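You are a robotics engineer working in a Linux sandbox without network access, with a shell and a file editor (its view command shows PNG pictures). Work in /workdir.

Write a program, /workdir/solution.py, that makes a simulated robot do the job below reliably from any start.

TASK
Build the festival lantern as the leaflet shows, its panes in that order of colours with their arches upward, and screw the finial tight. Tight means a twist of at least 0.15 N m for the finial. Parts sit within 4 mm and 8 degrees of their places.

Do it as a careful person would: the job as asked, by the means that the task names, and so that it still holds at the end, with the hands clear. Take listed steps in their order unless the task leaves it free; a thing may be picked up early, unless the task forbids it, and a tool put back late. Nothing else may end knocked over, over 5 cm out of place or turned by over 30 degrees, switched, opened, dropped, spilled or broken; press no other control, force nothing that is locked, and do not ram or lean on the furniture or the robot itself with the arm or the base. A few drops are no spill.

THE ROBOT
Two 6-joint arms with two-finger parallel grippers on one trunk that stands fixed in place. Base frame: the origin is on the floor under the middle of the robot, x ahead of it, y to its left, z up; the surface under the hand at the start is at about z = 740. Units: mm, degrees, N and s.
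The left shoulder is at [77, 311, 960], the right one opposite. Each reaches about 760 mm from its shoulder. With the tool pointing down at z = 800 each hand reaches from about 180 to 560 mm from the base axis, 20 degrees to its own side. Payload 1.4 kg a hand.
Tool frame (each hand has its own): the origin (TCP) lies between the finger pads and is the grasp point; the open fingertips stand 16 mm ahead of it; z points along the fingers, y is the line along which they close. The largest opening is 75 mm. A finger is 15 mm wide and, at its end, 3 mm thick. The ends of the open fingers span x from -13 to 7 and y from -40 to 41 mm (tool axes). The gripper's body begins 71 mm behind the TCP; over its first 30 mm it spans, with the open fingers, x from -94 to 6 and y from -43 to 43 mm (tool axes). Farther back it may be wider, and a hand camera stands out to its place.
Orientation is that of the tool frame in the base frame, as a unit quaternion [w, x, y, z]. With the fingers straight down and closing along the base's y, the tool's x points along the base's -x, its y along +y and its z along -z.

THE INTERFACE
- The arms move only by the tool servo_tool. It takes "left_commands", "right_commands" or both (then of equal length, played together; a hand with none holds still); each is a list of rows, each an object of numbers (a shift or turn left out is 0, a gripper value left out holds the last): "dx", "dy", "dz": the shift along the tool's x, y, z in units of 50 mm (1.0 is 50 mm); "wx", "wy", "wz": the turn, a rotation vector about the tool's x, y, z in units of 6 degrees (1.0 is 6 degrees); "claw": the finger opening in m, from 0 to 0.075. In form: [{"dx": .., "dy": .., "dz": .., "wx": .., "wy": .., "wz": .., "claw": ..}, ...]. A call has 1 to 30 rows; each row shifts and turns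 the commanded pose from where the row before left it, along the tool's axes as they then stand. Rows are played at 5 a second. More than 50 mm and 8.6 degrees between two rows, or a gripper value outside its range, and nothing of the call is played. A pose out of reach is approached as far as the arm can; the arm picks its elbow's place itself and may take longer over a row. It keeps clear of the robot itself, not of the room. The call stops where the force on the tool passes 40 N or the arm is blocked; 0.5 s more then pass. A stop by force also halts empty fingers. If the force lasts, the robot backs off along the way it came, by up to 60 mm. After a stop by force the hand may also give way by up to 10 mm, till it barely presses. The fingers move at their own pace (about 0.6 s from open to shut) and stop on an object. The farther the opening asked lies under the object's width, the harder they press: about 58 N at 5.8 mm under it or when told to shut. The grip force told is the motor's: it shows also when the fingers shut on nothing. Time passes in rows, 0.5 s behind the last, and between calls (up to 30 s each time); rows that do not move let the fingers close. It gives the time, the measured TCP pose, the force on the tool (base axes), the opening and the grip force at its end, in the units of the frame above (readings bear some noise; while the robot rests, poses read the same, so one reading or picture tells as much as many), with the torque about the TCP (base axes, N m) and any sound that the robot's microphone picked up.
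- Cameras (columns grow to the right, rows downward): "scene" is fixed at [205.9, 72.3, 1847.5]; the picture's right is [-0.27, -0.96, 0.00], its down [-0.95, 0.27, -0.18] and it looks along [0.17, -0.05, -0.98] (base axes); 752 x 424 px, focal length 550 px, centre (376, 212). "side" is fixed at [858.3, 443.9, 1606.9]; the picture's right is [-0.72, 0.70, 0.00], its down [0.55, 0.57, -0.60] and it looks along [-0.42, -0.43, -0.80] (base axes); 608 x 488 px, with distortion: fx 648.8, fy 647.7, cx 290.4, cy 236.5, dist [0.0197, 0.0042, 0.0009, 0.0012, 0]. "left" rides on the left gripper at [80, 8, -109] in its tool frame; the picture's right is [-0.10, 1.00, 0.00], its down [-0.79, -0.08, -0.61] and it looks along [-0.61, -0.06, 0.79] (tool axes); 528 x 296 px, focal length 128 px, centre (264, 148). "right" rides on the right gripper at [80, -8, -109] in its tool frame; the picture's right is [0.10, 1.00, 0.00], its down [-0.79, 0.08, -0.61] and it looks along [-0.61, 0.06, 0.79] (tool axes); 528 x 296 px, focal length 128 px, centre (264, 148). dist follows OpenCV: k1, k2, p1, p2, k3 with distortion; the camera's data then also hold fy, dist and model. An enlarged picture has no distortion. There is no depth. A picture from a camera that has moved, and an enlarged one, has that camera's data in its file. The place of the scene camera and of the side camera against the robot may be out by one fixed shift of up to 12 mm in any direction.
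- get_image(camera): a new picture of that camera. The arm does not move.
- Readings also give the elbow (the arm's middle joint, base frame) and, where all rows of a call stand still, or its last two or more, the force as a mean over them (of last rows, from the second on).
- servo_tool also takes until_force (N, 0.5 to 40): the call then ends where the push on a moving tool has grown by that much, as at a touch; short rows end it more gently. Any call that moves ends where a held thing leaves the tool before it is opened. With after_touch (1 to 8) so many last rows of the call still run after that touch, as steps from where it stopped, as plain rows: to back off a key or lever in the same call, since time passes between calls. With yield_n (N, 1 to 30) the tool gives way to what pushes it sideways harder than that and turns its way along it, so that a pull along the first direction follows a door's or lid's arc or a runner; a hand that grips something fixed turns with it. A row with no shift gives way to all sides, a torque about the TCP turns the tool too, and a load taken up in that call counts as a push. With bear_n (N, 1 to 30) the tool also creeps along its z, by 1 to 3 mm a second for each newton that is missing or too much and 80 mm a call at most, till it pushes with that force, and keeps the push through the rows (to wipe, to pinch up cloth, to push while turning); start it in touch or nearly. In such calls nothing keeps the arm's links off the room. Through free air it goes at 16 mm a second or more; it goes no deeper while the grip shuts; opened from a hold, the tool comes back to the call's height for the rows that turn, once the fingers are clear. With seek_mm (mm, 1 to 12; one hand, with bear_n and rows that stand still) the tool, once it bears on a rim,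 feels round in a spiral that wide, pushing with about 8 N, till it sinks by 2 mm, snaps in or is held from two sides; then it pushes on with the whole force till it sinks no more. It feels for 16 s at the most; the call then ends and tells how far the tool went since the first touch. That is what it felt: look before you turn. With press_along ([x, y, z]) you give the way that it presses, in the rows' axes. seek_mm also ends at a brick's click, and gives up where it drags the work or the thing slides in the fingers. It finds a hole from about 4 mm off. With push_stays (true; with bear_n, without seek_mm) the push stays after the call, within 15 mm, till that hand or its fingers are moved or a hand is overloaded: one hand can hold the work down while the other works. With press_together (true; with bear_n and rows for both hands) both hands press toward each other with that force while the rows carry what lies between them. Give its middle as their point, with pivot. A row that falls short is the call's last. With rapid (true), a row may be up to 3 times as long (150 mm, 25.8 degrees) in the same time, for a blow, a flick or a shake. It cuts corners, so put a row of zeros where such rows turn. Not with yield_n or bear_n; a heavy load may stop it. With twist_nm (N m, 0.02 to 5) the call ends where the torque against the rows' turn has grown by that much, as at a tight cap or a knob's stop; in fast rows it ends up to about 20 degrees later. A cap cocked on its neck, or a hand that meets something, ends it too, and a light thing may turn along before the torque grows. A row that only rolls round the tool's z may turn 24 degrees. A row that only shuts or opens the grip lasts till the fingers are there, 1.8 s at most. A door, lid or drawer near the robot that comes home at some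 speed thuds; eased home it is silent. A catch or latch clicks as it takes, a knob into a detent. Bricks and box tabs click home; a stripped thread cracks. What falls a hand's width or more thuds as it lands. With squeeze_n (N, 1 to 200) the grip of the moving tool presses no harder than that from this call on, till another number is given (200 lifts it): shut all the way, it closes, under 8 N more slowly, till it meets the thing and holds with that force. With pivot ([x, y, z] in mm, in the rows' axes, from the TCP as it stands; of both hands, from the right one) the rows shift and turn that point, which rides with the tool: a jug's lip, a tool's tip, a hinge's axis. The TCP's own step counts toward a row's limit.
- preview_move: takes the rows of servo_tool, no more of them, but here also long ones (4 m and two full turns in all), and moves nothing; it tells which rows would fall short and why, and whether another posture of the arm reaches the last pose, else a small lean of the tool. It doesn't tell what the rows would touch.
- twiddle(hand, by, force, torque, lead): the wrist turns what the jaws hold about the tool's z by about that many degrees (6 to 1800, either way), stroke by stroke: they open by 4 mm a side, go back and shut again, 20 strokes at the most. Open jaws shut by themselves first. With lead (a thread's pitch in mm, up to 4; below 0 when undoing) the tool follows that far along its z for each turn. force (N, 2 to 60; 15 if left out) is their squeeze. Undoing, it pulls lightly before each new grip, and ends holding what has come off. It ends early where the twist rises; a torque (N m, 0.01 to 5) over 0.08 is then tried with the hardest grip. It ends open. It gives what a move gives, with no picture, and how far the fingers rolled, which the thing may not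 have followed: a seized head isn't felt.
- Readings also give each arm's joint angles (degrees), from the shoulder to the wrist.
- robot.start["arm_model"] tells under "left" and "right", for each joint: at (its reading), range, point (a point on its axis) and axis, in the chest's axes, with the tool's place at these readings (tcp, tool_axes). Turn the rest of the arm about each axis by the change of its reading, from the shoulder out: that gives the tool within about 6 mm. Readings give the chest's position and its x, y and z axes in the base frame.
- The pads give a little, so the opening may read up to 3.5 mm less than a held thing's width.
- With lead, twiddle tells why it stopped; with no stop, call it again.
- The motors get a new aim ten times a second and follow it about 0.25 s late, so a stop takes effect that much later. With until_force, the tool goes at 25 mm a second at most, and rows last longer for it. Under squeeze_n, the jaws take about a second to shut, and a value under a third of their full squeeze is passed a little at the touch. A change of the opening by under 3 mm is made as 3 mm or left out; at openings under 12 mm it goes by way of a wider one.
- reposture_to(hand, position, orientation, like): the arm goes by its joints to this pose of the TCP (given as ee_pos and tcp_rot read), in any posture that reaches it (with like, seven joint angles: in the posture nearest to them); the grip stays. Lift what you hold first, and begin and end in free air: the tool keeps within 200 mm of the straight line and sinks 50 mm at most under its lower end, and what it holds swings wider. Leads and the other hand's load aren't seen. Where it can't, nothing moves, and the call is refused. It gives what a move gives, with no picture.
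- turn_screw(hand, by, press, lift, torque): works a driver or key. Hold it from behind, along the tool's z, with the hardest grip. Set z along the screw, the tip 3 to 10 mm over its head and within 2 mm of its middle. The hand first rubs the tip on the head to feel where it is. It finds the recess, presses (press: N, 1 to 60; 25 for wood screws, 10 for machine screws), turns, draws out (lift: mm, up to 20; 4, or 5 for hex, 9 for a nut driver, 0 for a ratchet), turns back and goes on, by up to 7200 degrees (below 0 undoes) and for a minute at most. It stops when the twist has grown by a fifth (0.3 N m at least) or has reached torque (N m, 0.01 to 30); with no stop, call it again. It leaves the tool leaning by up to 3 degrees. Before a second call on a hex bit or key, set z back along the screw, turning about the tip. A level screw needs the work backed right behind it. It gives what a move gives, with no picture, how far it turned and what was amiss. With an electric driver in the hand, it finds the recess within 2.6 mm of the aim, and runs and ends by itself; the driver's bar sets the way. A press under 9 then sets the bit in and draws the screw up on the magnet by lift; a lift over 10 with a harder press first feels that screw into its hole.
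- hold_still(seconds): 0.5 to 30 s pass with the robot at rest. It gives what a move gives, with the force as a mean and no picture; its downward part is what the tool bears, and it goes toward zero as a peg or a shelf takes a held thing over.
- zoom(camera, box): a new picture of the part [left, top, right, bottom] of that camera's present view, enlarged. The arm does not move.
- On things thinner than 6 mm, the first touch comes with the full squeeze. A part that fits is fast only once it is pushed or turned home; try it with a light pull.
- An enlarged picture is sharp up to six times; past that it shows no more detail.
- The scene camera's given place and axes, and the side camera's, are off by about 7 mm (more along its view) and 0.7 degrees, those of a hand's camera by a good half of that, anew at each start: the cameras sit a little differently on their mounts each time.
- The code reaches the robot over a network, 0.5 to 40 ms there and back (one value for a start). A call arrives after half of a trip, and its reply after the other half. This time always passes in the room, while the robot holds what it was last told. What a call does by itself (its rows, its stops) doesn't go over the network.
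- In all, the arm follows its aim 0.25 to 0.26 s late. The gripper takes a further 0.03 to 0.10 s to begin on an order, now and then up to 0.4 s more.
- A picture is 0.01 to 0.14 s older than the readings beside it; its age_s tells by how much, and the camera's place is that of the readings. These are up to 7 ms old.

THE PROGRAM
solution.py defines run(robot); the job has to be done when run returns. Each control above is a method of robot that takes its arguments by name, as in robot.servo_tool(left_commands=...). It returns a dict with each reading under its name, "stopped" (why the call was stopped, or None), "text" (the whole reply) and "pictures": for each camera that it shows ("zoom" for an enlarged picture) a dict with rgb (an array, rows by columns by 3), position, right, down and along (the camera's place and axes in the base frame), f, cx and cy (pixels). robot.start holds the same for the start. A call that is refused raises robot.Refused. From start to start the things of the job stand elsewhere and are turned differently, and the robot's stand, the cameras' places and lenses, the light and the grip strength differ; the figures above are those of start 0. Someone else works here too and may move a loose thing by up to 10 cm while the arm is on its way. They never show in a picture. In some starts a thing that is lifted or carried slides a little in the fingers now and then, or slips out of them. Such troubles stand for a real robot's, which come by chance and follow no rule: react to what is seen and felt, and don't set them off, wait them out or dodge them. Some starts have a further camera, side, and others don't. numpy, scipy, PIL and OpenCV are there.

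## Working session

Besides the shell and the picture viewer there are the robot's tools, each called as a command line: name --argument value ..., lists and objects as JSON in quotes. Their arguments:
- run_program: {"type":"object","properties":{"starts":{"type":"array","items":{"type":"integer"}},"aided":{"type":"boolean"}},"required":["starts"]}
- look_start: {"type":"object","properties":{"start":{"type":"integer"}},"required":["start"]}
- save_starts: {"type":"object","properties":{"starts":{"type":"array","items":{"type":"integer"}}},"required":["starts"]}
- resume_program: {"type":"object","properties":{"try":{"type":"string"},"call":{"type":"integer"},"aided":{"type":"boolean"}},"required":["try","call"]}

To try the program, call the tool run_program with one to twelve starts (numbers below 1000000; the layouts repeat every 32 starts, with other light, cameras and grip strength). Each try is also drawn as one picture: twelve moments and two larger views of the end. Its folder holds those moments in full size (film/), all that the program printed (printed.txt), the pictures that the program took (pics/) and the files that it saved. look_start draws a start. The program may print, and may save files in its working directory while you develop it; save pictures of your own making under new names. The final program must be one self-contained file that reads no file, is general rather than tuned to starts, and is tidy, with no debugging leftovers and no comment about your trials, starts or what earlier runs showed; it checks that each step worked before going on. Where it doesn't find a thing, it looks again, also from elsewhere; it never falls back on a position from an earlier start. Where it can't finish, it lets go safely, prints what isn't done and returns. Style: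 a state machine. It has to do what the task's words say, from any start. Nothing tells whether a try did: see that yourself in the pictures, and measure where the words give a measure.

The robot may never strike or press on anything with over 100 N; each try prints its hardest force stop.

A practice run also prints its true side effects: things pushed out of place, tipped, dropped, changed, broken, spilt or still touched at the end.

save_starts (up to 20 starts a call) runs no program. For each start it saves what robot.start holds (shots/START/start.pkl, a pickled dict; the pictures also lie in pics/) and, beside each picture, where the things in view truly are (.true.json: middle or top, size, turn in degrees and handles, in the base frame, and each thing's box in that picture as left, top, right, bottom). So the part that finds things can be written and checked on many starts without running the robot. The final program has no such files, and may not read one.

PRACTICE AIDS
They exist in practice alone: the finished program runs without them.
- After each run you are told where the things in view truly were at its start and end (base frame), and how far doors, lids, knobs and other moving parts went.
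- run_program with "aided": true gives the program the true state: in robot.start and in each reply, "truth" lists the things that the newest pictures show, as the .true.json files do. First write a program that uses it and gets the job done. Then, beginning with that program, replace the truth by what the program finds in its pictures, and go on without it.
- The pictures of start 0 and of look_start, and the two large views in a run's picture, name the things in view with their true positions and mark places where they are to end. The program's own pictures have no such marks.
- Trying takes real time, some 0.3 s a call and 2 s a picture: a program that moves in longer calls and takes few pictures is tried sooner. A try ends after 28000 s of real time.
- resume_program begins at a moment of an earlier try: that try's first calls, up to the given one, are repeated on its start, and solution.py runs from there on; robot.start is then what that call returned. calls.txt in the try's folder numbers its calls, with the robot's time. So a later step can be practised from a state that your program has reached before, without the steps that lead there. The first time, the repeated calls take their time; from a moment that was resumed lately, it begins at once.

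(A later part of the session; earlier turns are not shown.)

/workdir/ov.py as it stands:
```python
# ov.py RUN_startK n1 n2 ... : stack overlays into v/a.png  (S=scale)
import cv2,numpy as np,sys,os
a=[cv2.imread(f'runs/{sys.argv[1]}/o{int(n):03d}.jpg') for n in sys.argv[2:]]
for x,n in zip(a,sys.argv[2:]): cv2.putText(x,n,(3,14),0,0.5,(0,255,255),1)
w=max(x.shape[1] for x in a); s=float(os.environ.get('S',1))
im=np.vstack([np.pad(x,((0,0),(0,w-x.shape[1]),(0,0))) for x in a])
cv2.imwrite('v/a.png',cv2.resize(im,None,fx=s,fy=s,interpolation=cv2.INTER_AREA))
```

View /workdir/v/a.png

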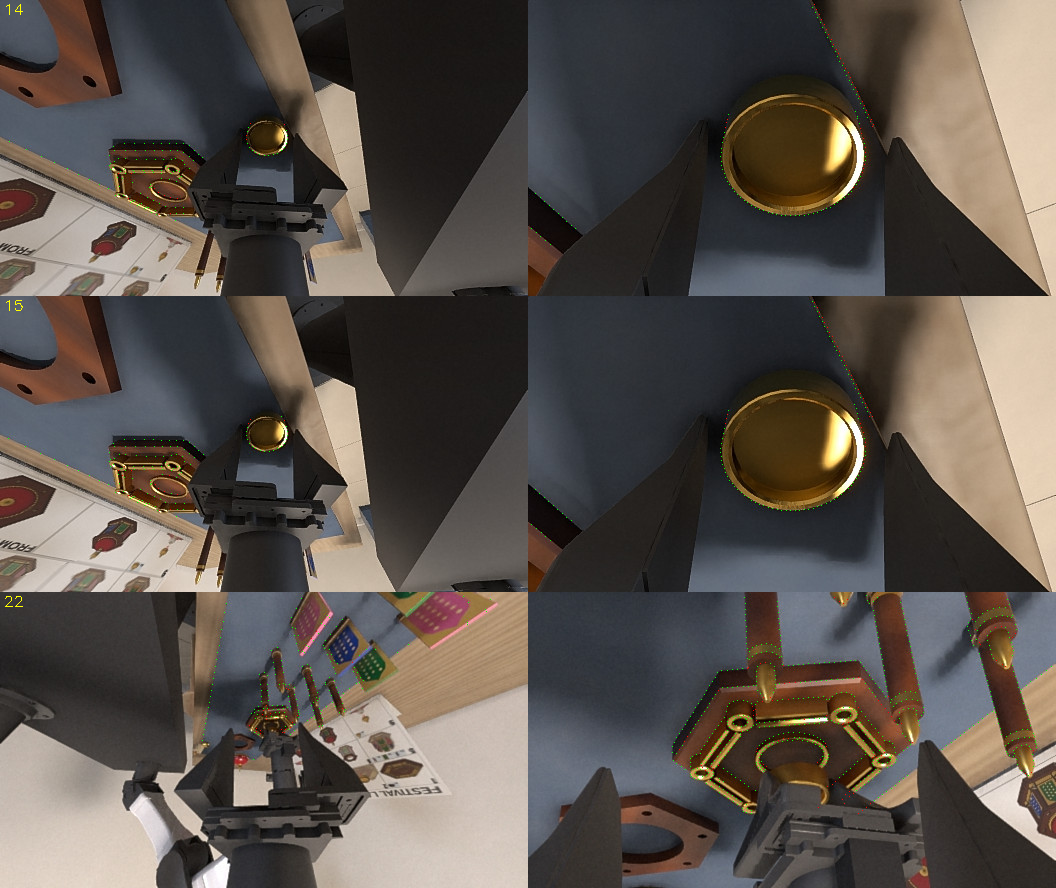

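```bash
cd /workdir && cat src/d_vision.py && head -c 3600 src/b2_colours.py | head -32 | cut -c1-200 && tail -32 src/b2_colours.py | cut -c1-170; python3 ov.py 034_start41 18 21 28
```

```text
# ---------------------------------------------------------------------------- matching models to pictures

class View:
    """A picture, and the body that stands for its camera (x right, y down, z along the view)."""

    def __init__(self, picture, camera, balance):
        self.rgb, self.camera, self.balance = picture['rgb'], camera, balance
        self.f, self.centre = float(picture['f']), np.array([picture['cx'], picture['cy']], float) - 0.5
        self.size = np.array(self.rgb.shape[1::-1])
        self.smooth = cv2.GaussianBlur(self.rgb.astype(np.float32), (0, 0), 0.6)

    def project(self, points):
        local = carry(inverse(self.camera.world), points)
        return self.centre + self.f * local[..., :2] / np.maximum(local[..., 2:], 1e-3)

    def rays(self, pixels):
        flat = (np.asarray(pixels, float) - self.centre) / self.f
        return unit(np.concatenate([flat, np.ones_like(flat[..., :1])], -1)) @ self.camera.world[:3, :3].T

    def on_level(self, pixels, z):
        """The points at height z that show at these pixels."""
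        eye, rays = self.camera.world[:3, 3], self.rays(pixels)
        return eye + rays * ((z - eye[2]) / np.minimum(rays[..., 2:], -1e-6))

    def inside(self, pixels, border=0.0):
        return ((pixels >= border) & (pixels <= self.size - 1 - border)).all(-1)

    def sample(self, pixels):
        pixels = pixels.astype(np.float32)
        return cv2.remap(self.smooth, pixels[..., 0], pixels[..., 1], cv2.INTER_LINEAR, borderMode=cv2.BORDER_REPLICATE)

    def colour(self, pixels):
        return colour_of(self.sample(pixels)) - self.balance

    def cast(self, bodies, pixels):
        """Distance, material and body number of what the models show at these pixels."""
        eye, rays = self.camera.world[:3, 3], self.rays(pixels)
        depth, material, owner = np.full(len(rays), np.inf), np.zeros(len(rays), int), np.full(len(rays), -1)
        for number, body in enumerate(bodies):
            T = body.world
            local_eye, local_rays = (eye - T[:3, 3]) @ T[:3, :3], rays @ T[:3, :3]
            for solid in body.solids:
                to_middle = solid.middle - local_eye
                beyond = to_middle @ to_middle - solid.reach ** 2
                i = np.flatnonzero(local_rays @ to_middle > (math.sqrt(beyond) if beyond > 0 else -np.inf))
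                if len(i):
                    t, face = solid.hit(local_eye, local_rays[i])
                    nearer = t < depth[i]
                    i = i[nearer]
                    depth[i], material[i], owner[i] = t[nearer], face[nearer], number
        return depth, material, owner

    def outline(self, body, spacing):
        """Points along all edges of a body, about spacing pixels apart, and their directions, in its own frame."""
        eye = carry(inverse(body.world), self.camera.world[:3, 3])
        lines = np.concatenate([solid.lines(eye) for solid in body.solids])
        a, along = lines[:, 0] - eye, unit(lines[:, 1] - lines[:, 0])
        start = (a * along).sum(1)
        far = np.linalg.norm(a - start[:, None] * along, axis=1) + 1e-6
        first = np.arctan2(start, far)
        sweep = np.arctan2(start + np.linalg.norm(lines[:, 1] - lines[:, 0], axis=1), far) - first
        i, share = spread(np.round(sweep * self.f / spacing).astype(int))
        points = [lines[i, 0] + along[i] * (far[i] * np.tan(first[i] + share * sweep[i]) - start[i])[:, None]]
        directions = [along[i]]
        circles = np.concatenate([solid.circles for solid in body.solids])
        size = circles[:, 3] * self.f / np.linalg.norm(circles[:, :3] - eye, axis=1)
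        i, share = spread(np.minimum(np.round(2 * math.pi * size / spacing), 200).astype(int))
        cosine, sine = np.cos(2 * math.pi * share), np.sin(2 * math.pi * share)
        points.append(circles[i, :3] + circles[i, 3:] * np.c_[cosine, sine, 0 * sine])
        directions.append(np.c_[-sine, cosine, 0 * sine])
        return np.concatenate(points), np.concatenate(directions)


class Edges:
    """The places where a body's model shows a change of material in a view, and where the picture shows it."""

    REACH = 8

    def __init__(self, view, body, scene, search, spacing):
        self.view, self.body = view, body
        local, directions = view.outline(body, spacing)
        T, eye = body.world, view.camera.world[:3, 3]
        points = carry(T, local)
        pixels = view.project(points)
        i = np.flatnonzero(view.inside(pixels, 3))
        along = unit(view.project(points[i] + 0.01 * directions[i] @ T[:3, :3].T) - pixels[i])
        normal = along[:, ::-1] * [1, -1]
        depth, sides, _ = view.cast(scene, np.r_[pixels[i] - 0.004 * normal, pixels[i] + 0.004 * normal])
        depth, sides = depth.reshape(2, -1), sides.reshape(2, -1)
        keep = (np.abs(depth.min(0) - np.linalg.norm(points[i] - eye, axis=1)) < 1.2) & DISTINCT[sides[0], sides[1]]
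        i, normal, sides = i[keep], normal[keep], sides[:, keep]
        step = max(0.75, search / self.REACH)
        clear = view.cast(scene, np.r_[pixels[i] - 2.6 * step * normal, pixels[i] + 2.6 * step * normal])[1]
        keep = ~DISTINCT[clear.reshape(2, -1), sides].any(0)
        self.index, self.normal, self.sides = i[keep], normal[keep], sides[:, keep]
        self.local, self.found, self.weight = local[self.index], pixels[self.index], np.zeros(len(self.index))
        self.swelling = body.blur * ((self.found - view.project(carry(T, body.solids[0].middle))) * self.normal).sum(1)
        if len(self.index):
            self.search(step, search)

    def search(self, step, search):
        """Finds the step from the one material to the other across each edge, then its steepest place."""
        half = 3
        offsets = np.arange(-self.REACH - half, self.REACH + half + 1) * step
        colour = self.view.colour(self.found[:, None] + offsets[:, None] * self.normal[:, None])
        votes = vote(colour, self.sides[1][:, None], self.sides[0][:, None])
        count = len(offsets) - 2 * half
        score = sum(votes[:, half + k:half + k + count] - votes[:, half - k:half - k + count] for k in (1, 2, 3)) / 6
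        offsets = offsets[half:-half]
        best = (score - 0.25 * (offsets / search) ** 2).argmax(1)
        self.weight = np.clip((score[np.arange(len(best)), best] - 0.25) / 0.4, 0, 1)
        fine = offsets[best, None] + np.linspace(-3, 3, 13) * step
        rgb = self.view.sample(self.found[:, None] + fine[..., None] * self.normal[:, None])
        change = unit(rgb[:, -3:].mean(1) - rgb[:, :3].mean(1))
        slope = np.maximum(np.einsum('nkc,nc->nk', np.diff(rgb, axis=1), change), 0) ** 2 + 1e-9
        offset = (slope * (fine[:, 1:] + fine[:, :-1]) / 2).sum(1) / slope.sum(1)
        self.found = self.found + offset[:, None] * self.normal

    def misses(self):
        """How far, in pixels, the picture's edges lie from the model's."""
        return ((self.found - self.view.project(carry(self.body.world, self.local))) * self.normal).sum(1)

    def jacobian(self, free):
        """How the model's edges move for steps of the free bodies, each in its own frame."""
        C, points = self.view.camera.world, carry(self.body.world, self.local)
        seen = carry(inverse(C), points)
        pull = np.c_[self.normal, -(self.normal * seen[:, :2]).sum(1) / seen[:, 2]] * self.view.f / seen[:, 2:]
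        pull = pull @ C[:3, :3].T
        columns = []
        for body in free:
            sign, T = self.body.rides_on(body) - self.view.camera.rides_on(body), body.world
            lever = np.cross(points - T[:3, 3], pull) * math.pi / 180
            columns.append(sign * np.c_[pull @ T[:3, :3], lever @ T[:3, :3]])
        return np.concatenate(columns, 1)


class Match:
    """Moves some bodies till the models' edges lie on the pictures' edges.

    free maps each body that may move to how far it may be off: six deviations in its own frame, or a covariance.
    """

    EDGE_NOISE = 1.0

    def __init__(self, views, scene, free, searches, use=None, spacing=5.0):
        self.free = list(free)
        self.start = [body.T.copy() for body in self.free]
        self.prior = np.zeros((6 * len(free), 6 * len(free)))
        for k, doubt in enumerate(free.values()):
            doubt = np.asarray(doubt, float)
            self.prior[6 * k:6 * k + 6, 6 * k:6 * k + 6] = np.linalg.inv(np.diag(doubt ** 2) if doubt.ndim == 1 else doubt)
        self.covariance = np.linalg.inv(self.prior)
        for search in searches:
            self.edges = [Edges(view, body, scene, search, spacing) for view in views for body in use or scene
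                          if body.solids and any(body.rides_on(f) != view.camera.rides_on(f) for f in free)]
            self.edges = [edges for edges in self.edges if len(edges.index)]
            for tolerance in (0.5, 0.3, 0.2, 0.2):
                self.improve(max(0.7, tolerance * search), max(1.0, search / 4))

    def improve(self, tolerance, coarseness):
        drift = np.concatenate([to_step(inverse(start) @ body.T) for start, body in zip(self.start, self.free)])
        normal, pull = self.prior.copy(), -self.prior @ drift
        for edges in self.edges:
            misses, jacobian = edges.misses(), edges.jacobian(self.free)
            weight = edges.weight / (1 + (misses / tolerance) ** 2) ** 2 / (self.EDGE_NOISE * coarseness) ** 2
            terms = np.c_[jacobian, misses]
            sums, size = terms.T @ (terms * weight[:, None]), (weight * edges.swelling) @ terms
            sums -= np.outer(size, size) / (1 + weight @ edges.swelling ** 2)   # a wrong size tells nothing
            normal += sums[:-1, :-1]
            pull += sums[:-1, -1]
        self.covariance = np.linalg.inv(normal)
        for body, step in zip(self.free, (self.covariance @ pull).reshape(-1, 6)):
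            body.T = body.T @ from_step(step)

    def doubt(self, body):
        k = 6 * self.free.index(body)
        return self.covariance[k:k + 6, k:k + 6]

    def support(self, body=None, within=1.5):
        """How many edge points (of a body, or of all) the pictures bear out, and what share of them that is."""
        chosen = [edges for edges in self.edges if body is None or edges.body is body]
        good = sum(float((edges.weight * (np.abs(edges.misses()) < within)).sum()) for edges in chosen)
        return good, good / max(1, sum(len(edges.index) for edges in chosen))

    def shows(self, body):
        count, share = self.support(body)
        return count > 8 and share > 0.42

# ---------------------------------------------------------------------------- colours

# Each material has two typical looks, relative to the blue mat in the same picture:
# (share, mean, deviations, correlations) of the logarithms of red / green, blue / green and green.
COLOURS = {
    'other': [(0.50, (0.160, -0.200, -0.60), (0.150, 0.150, 0.60), (-0.60, 0.00, 0.00)),
              (0.50, (0.150, -0.200, 0.45), (0.070, 0.090, 0.35), (-0.60, 0.00, 0.00))],
    'mat': [(0.11, (0.004, -0.011, -0.61), (0.022, 0.024, 0.18), (-0.21, -0.11, 0.12)),
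            (0.89, (-0.000, 0.001, -0.02), (0.018, 0.019, 0.13), (-0.24, -0.08, 0.07))],
    'table': [(0.04, (0.253, -0.346, -0.51), (0.032, 0.054, 0.23), (-0.77, 0.01, 0.02)),
              (0.96, (0.250, -0.341, 0.22), (0.021, 0.025, 0.17), (-0.46, -0.56, 0.36))],
    'board': [(0.60, (0.290, -0.400, -1.00), (0.040, 0.060, 0.30), (-0.30, 0.00, 0.00)),
              (0.40, (0.280, -0.380, -0.30), (0.040, 0.060, 0.30), (-0.30, 0.00, 0.00))],
    'wood': [(0.54, (0.520, -0.418, -0.48), (0.054, 0.063, 0.21), (-0.78, 0.46, -0.21)),
             (0.46, (0.442, -0.326, -0.26), (0.077, 0.063, 0.21), (-0.90, -0.62, 0.54))],
    'wood side': [(0.74, (0.554, -0.344, -1.16), (0.055, 0.082, 0.23), (-0.63, -0.07, -0.24)),
                  (0.26, (0.395, -0.165, -1.01), (0.103, 0.072, 0.30), (-0.76, -0.48, 0.13))],
    'bore': [(0.60, (0.540, -0.320, -2.10), (0.160, 0.150, 0.40), (-0.50, 0.30, -0.40)),
             (0.40, (0.550, -0.450, -1.40), (0.140, 0.250, 0.35), (-0.50, 0.00, 0.00))],
    'brass': [(0.84, (0.355, -0.907, 0.16), (0.046, 0.088, 0.25), (-0.82, -0.76, 0.62)),
              (0.16, (0.059, -0.282, 0.85), (0.041, 0.191, 0.11), (-0.59, -0.08, 0.09))],
    'brass side': [(0.18, (0.841, -1.171, -1.51), (0.163, 0.263, 0.36), (0.54, -0.76, -0.84)),
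                   (0.82, (0.696, -1.190, -0.86), (0.115, 0.201, 0.29), (-0.76, -0.64, 0.44))],
    'gilt': [(0.24, (0.408, -0.813, -0.51), (0.175, 0.174, 0.21), (-0.60, -0.21, 0.05)),
             (0.76, (0.359, -0.862, -0.10), (0.069, 0.181, 0.32), (-0.80, -0.65, 0.44))],
    'frame': [(0.06, (0.183, -0.413, -0.21), (0.449, 0.273, 0.44), (0.53, -0.41, 0.04)),
              (0.94, (0.316, -0.687, 0.00), (0.035, 0.097, 0.18), (-0.55, -0.41, 0.17))],
    'flame': [(0.52, (0.479, -0.949, -0.17), (0.018, 0.048, 0.21), (-0.23, -0.18, 0.02)),
              (0.48, (0.416, -0.835, 0.23), (0.045, 0.146, 0.26), (-0.67, -0.11, -0.52))],
    'stand': [(0.56, (0.293, -0.363, -0.95), (0.036, 0.054, 0.21), (-0.61, -0.16, 0.09)),
              (0.44, (0.279, -0.347, -0.61), (0.054, 0.078, 0.34), (-0.89, -0.29, 0.24))],
    """The colour of the blue mat in a picture, which serves as its white balance; None if too little shows."""
    colour = colour_of(cv2.blur(rgb, (5, 5))[::3, ::3]).reshape(-1, 3)
    blue = colour[:, 1] - colour[:, 0]
    colour = colour[(blue > -0.02) & (blue < 0.42) & (colour[:, 1] > 0.0) & (np.abs(colour[:, 2] - 4.55) < 0.55)]
    if len(colour) < 300:
        return None
    return np.median(colour[colour[:, 2] >= np.median(colour[:, 2])], 0)


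def likelihood(colour, material):
    """How well colours (relative to the mat's) suit materials, as a logarithm; 0 is no better than chance."""
    off = np.einsum('...ij,...j->...i', LOOK_WHITEN[material], colour[..., None, :] - LOOK_MEAN[material])
    return np.maximum((LOOK_PEAK[material] - 3.5 * np.log1p((off ** 2).sum(-1) / 4.0)).max(-1), 0.0)


def vote(colour, material, other):
    """From 1, where a colour speaks for a material, to -1, where it speaks for the other."""
    return np.tanh((likelihood(colour, material) - likelihood(colour, other)) / 2)


def distinct_pairs():
    """Which two materials differ enough for the edge between them to show."""
    numbers = np.arange(len(COLOURS))
    typical = LOOK_MEAN[:, :, None] + 1.5 * np.r_[np.eye(3), -np.eye(3)] @ LOOK_SPREAD.swapaxes(-1, -2)
    votes = vote(typical[:, None], numbers[:, None, None, None], numbers[:, None, None])
    clarity = (votes.mean(-1) * LOOK_SHARE[:, None]).sum(-1)
    return clarity + clarity.T > 1.5


DISTINCT = distinct_pairs()
LIKE_THE_ROOM = [MATERIAL['table'], MATERIAL['bead']]   # the table ends anywhere, and the leaflet is white
DISTINCT[LIKE_THE_ROOM, MATERIAL['other']] = DISTINCT[MATERIAL['other'], LIKE_THE_ROOM] = False
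```

View /workdir/v/a.png

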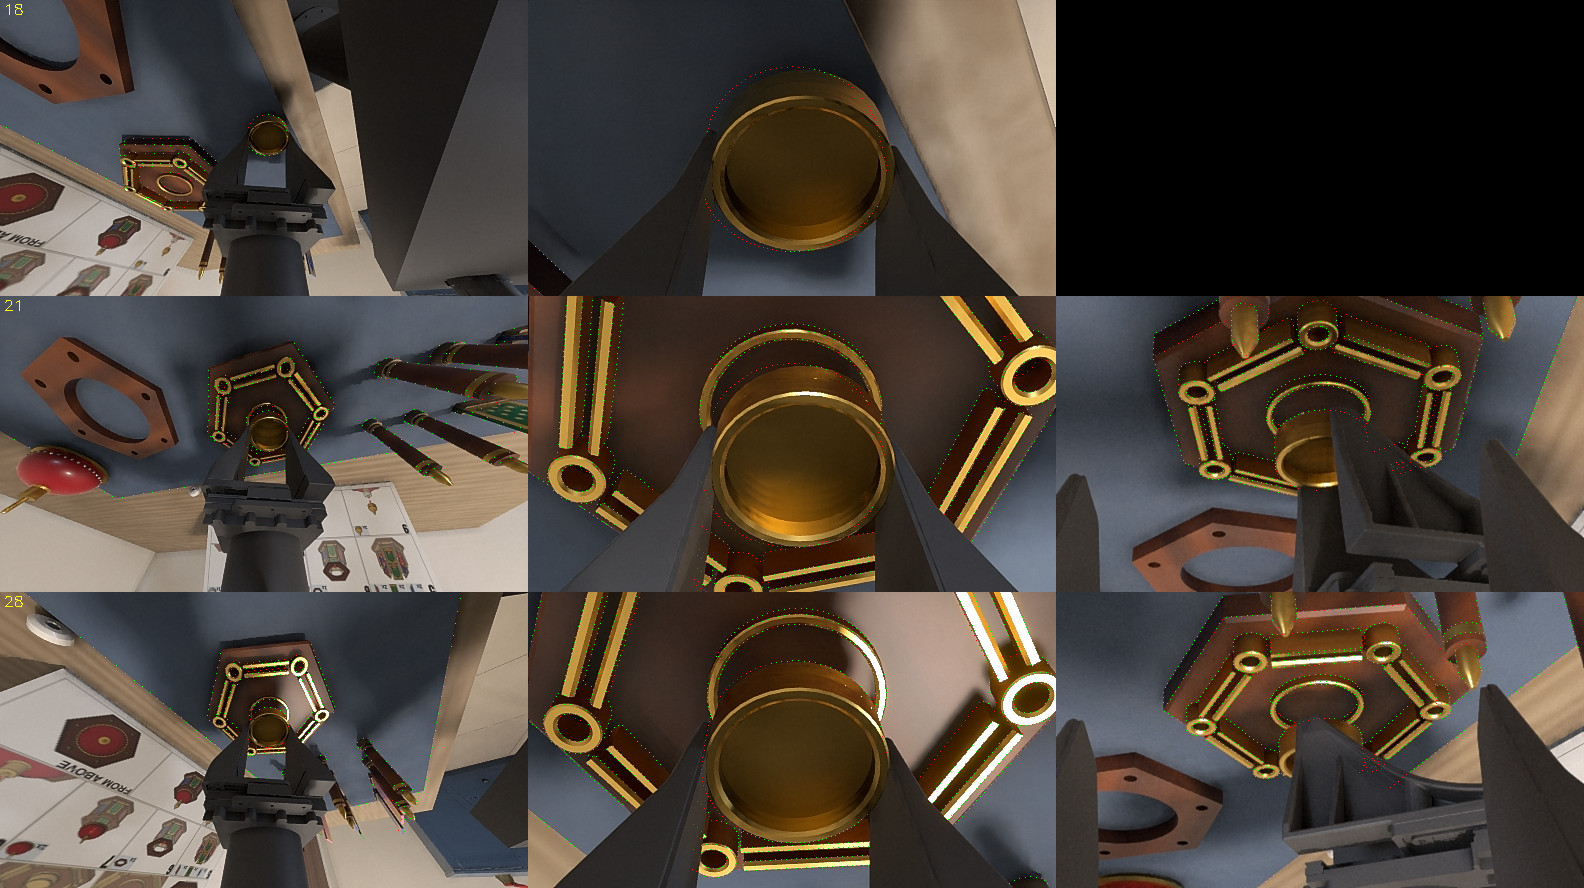

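```bash
cd /workdir && ls && wc -l src/* && cat build.sh
```

```text
G.json
LP.pkl
__pycache__
a016.py
a016b.py
a017.py
a_fine.py
build.sh
bundle.py
c006.pkl
c006.py
cams.pkl
col_006.pkl
crop.py
dev.py
devlog.py
e1.py
e2.py
e3.py
e4.py
ed.py
errm.py
explib.py
fing.py
fingfit.py
fitlog.py
kin.py
kitfit.py
lab.py
learn.py
matc.py
mont.py
ov.py
pairs.py
pics
pix.py
plot.py
r0.py
rect.py
rel.py
runs
s006.pkl
seg.py
shots
solution.py
src
st.py
start0
t_find.py
t_k.py
t_plan.py
t_stroke.py
table.txt
tile.py
v
v.sh
x1.py
x2.py
x3.py
x4.py
x5.py
    20 src/a_head.py
    96 src/b2_colours.py
   103 src/b_geom.py
   154 src/c_solids.py
   188 src/d_vision.py
    84 src/e_kit.py
    56 src/f_linkage.py
   257 src/g_find.py
   235 src/h_arm.py
    78 src/i_room.py
   323 src/j_plan.py
   658 src/k_job.py
  2252 total
#!/bin/bash
# build.sh [extra files | checkpoint.pkl]: dev build ; build.sh final : final build
cd /workdir
if [ "$1" = final ]; then cat $(ls src/*.py | LC_ALL=C sort) > solution.py; else
cat $(ls src/*.py | LC_ALL=C sort) devlog.py > solution.py
for f in "$@"; do case $f in *.pkl) echo "_CK = '$(base64 -w0 $f)'" >> solution.py;; *) cat $f >> solution.py;; esac; done
fi
python3 -m py_compile solution.py && wc -l solution.py
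```

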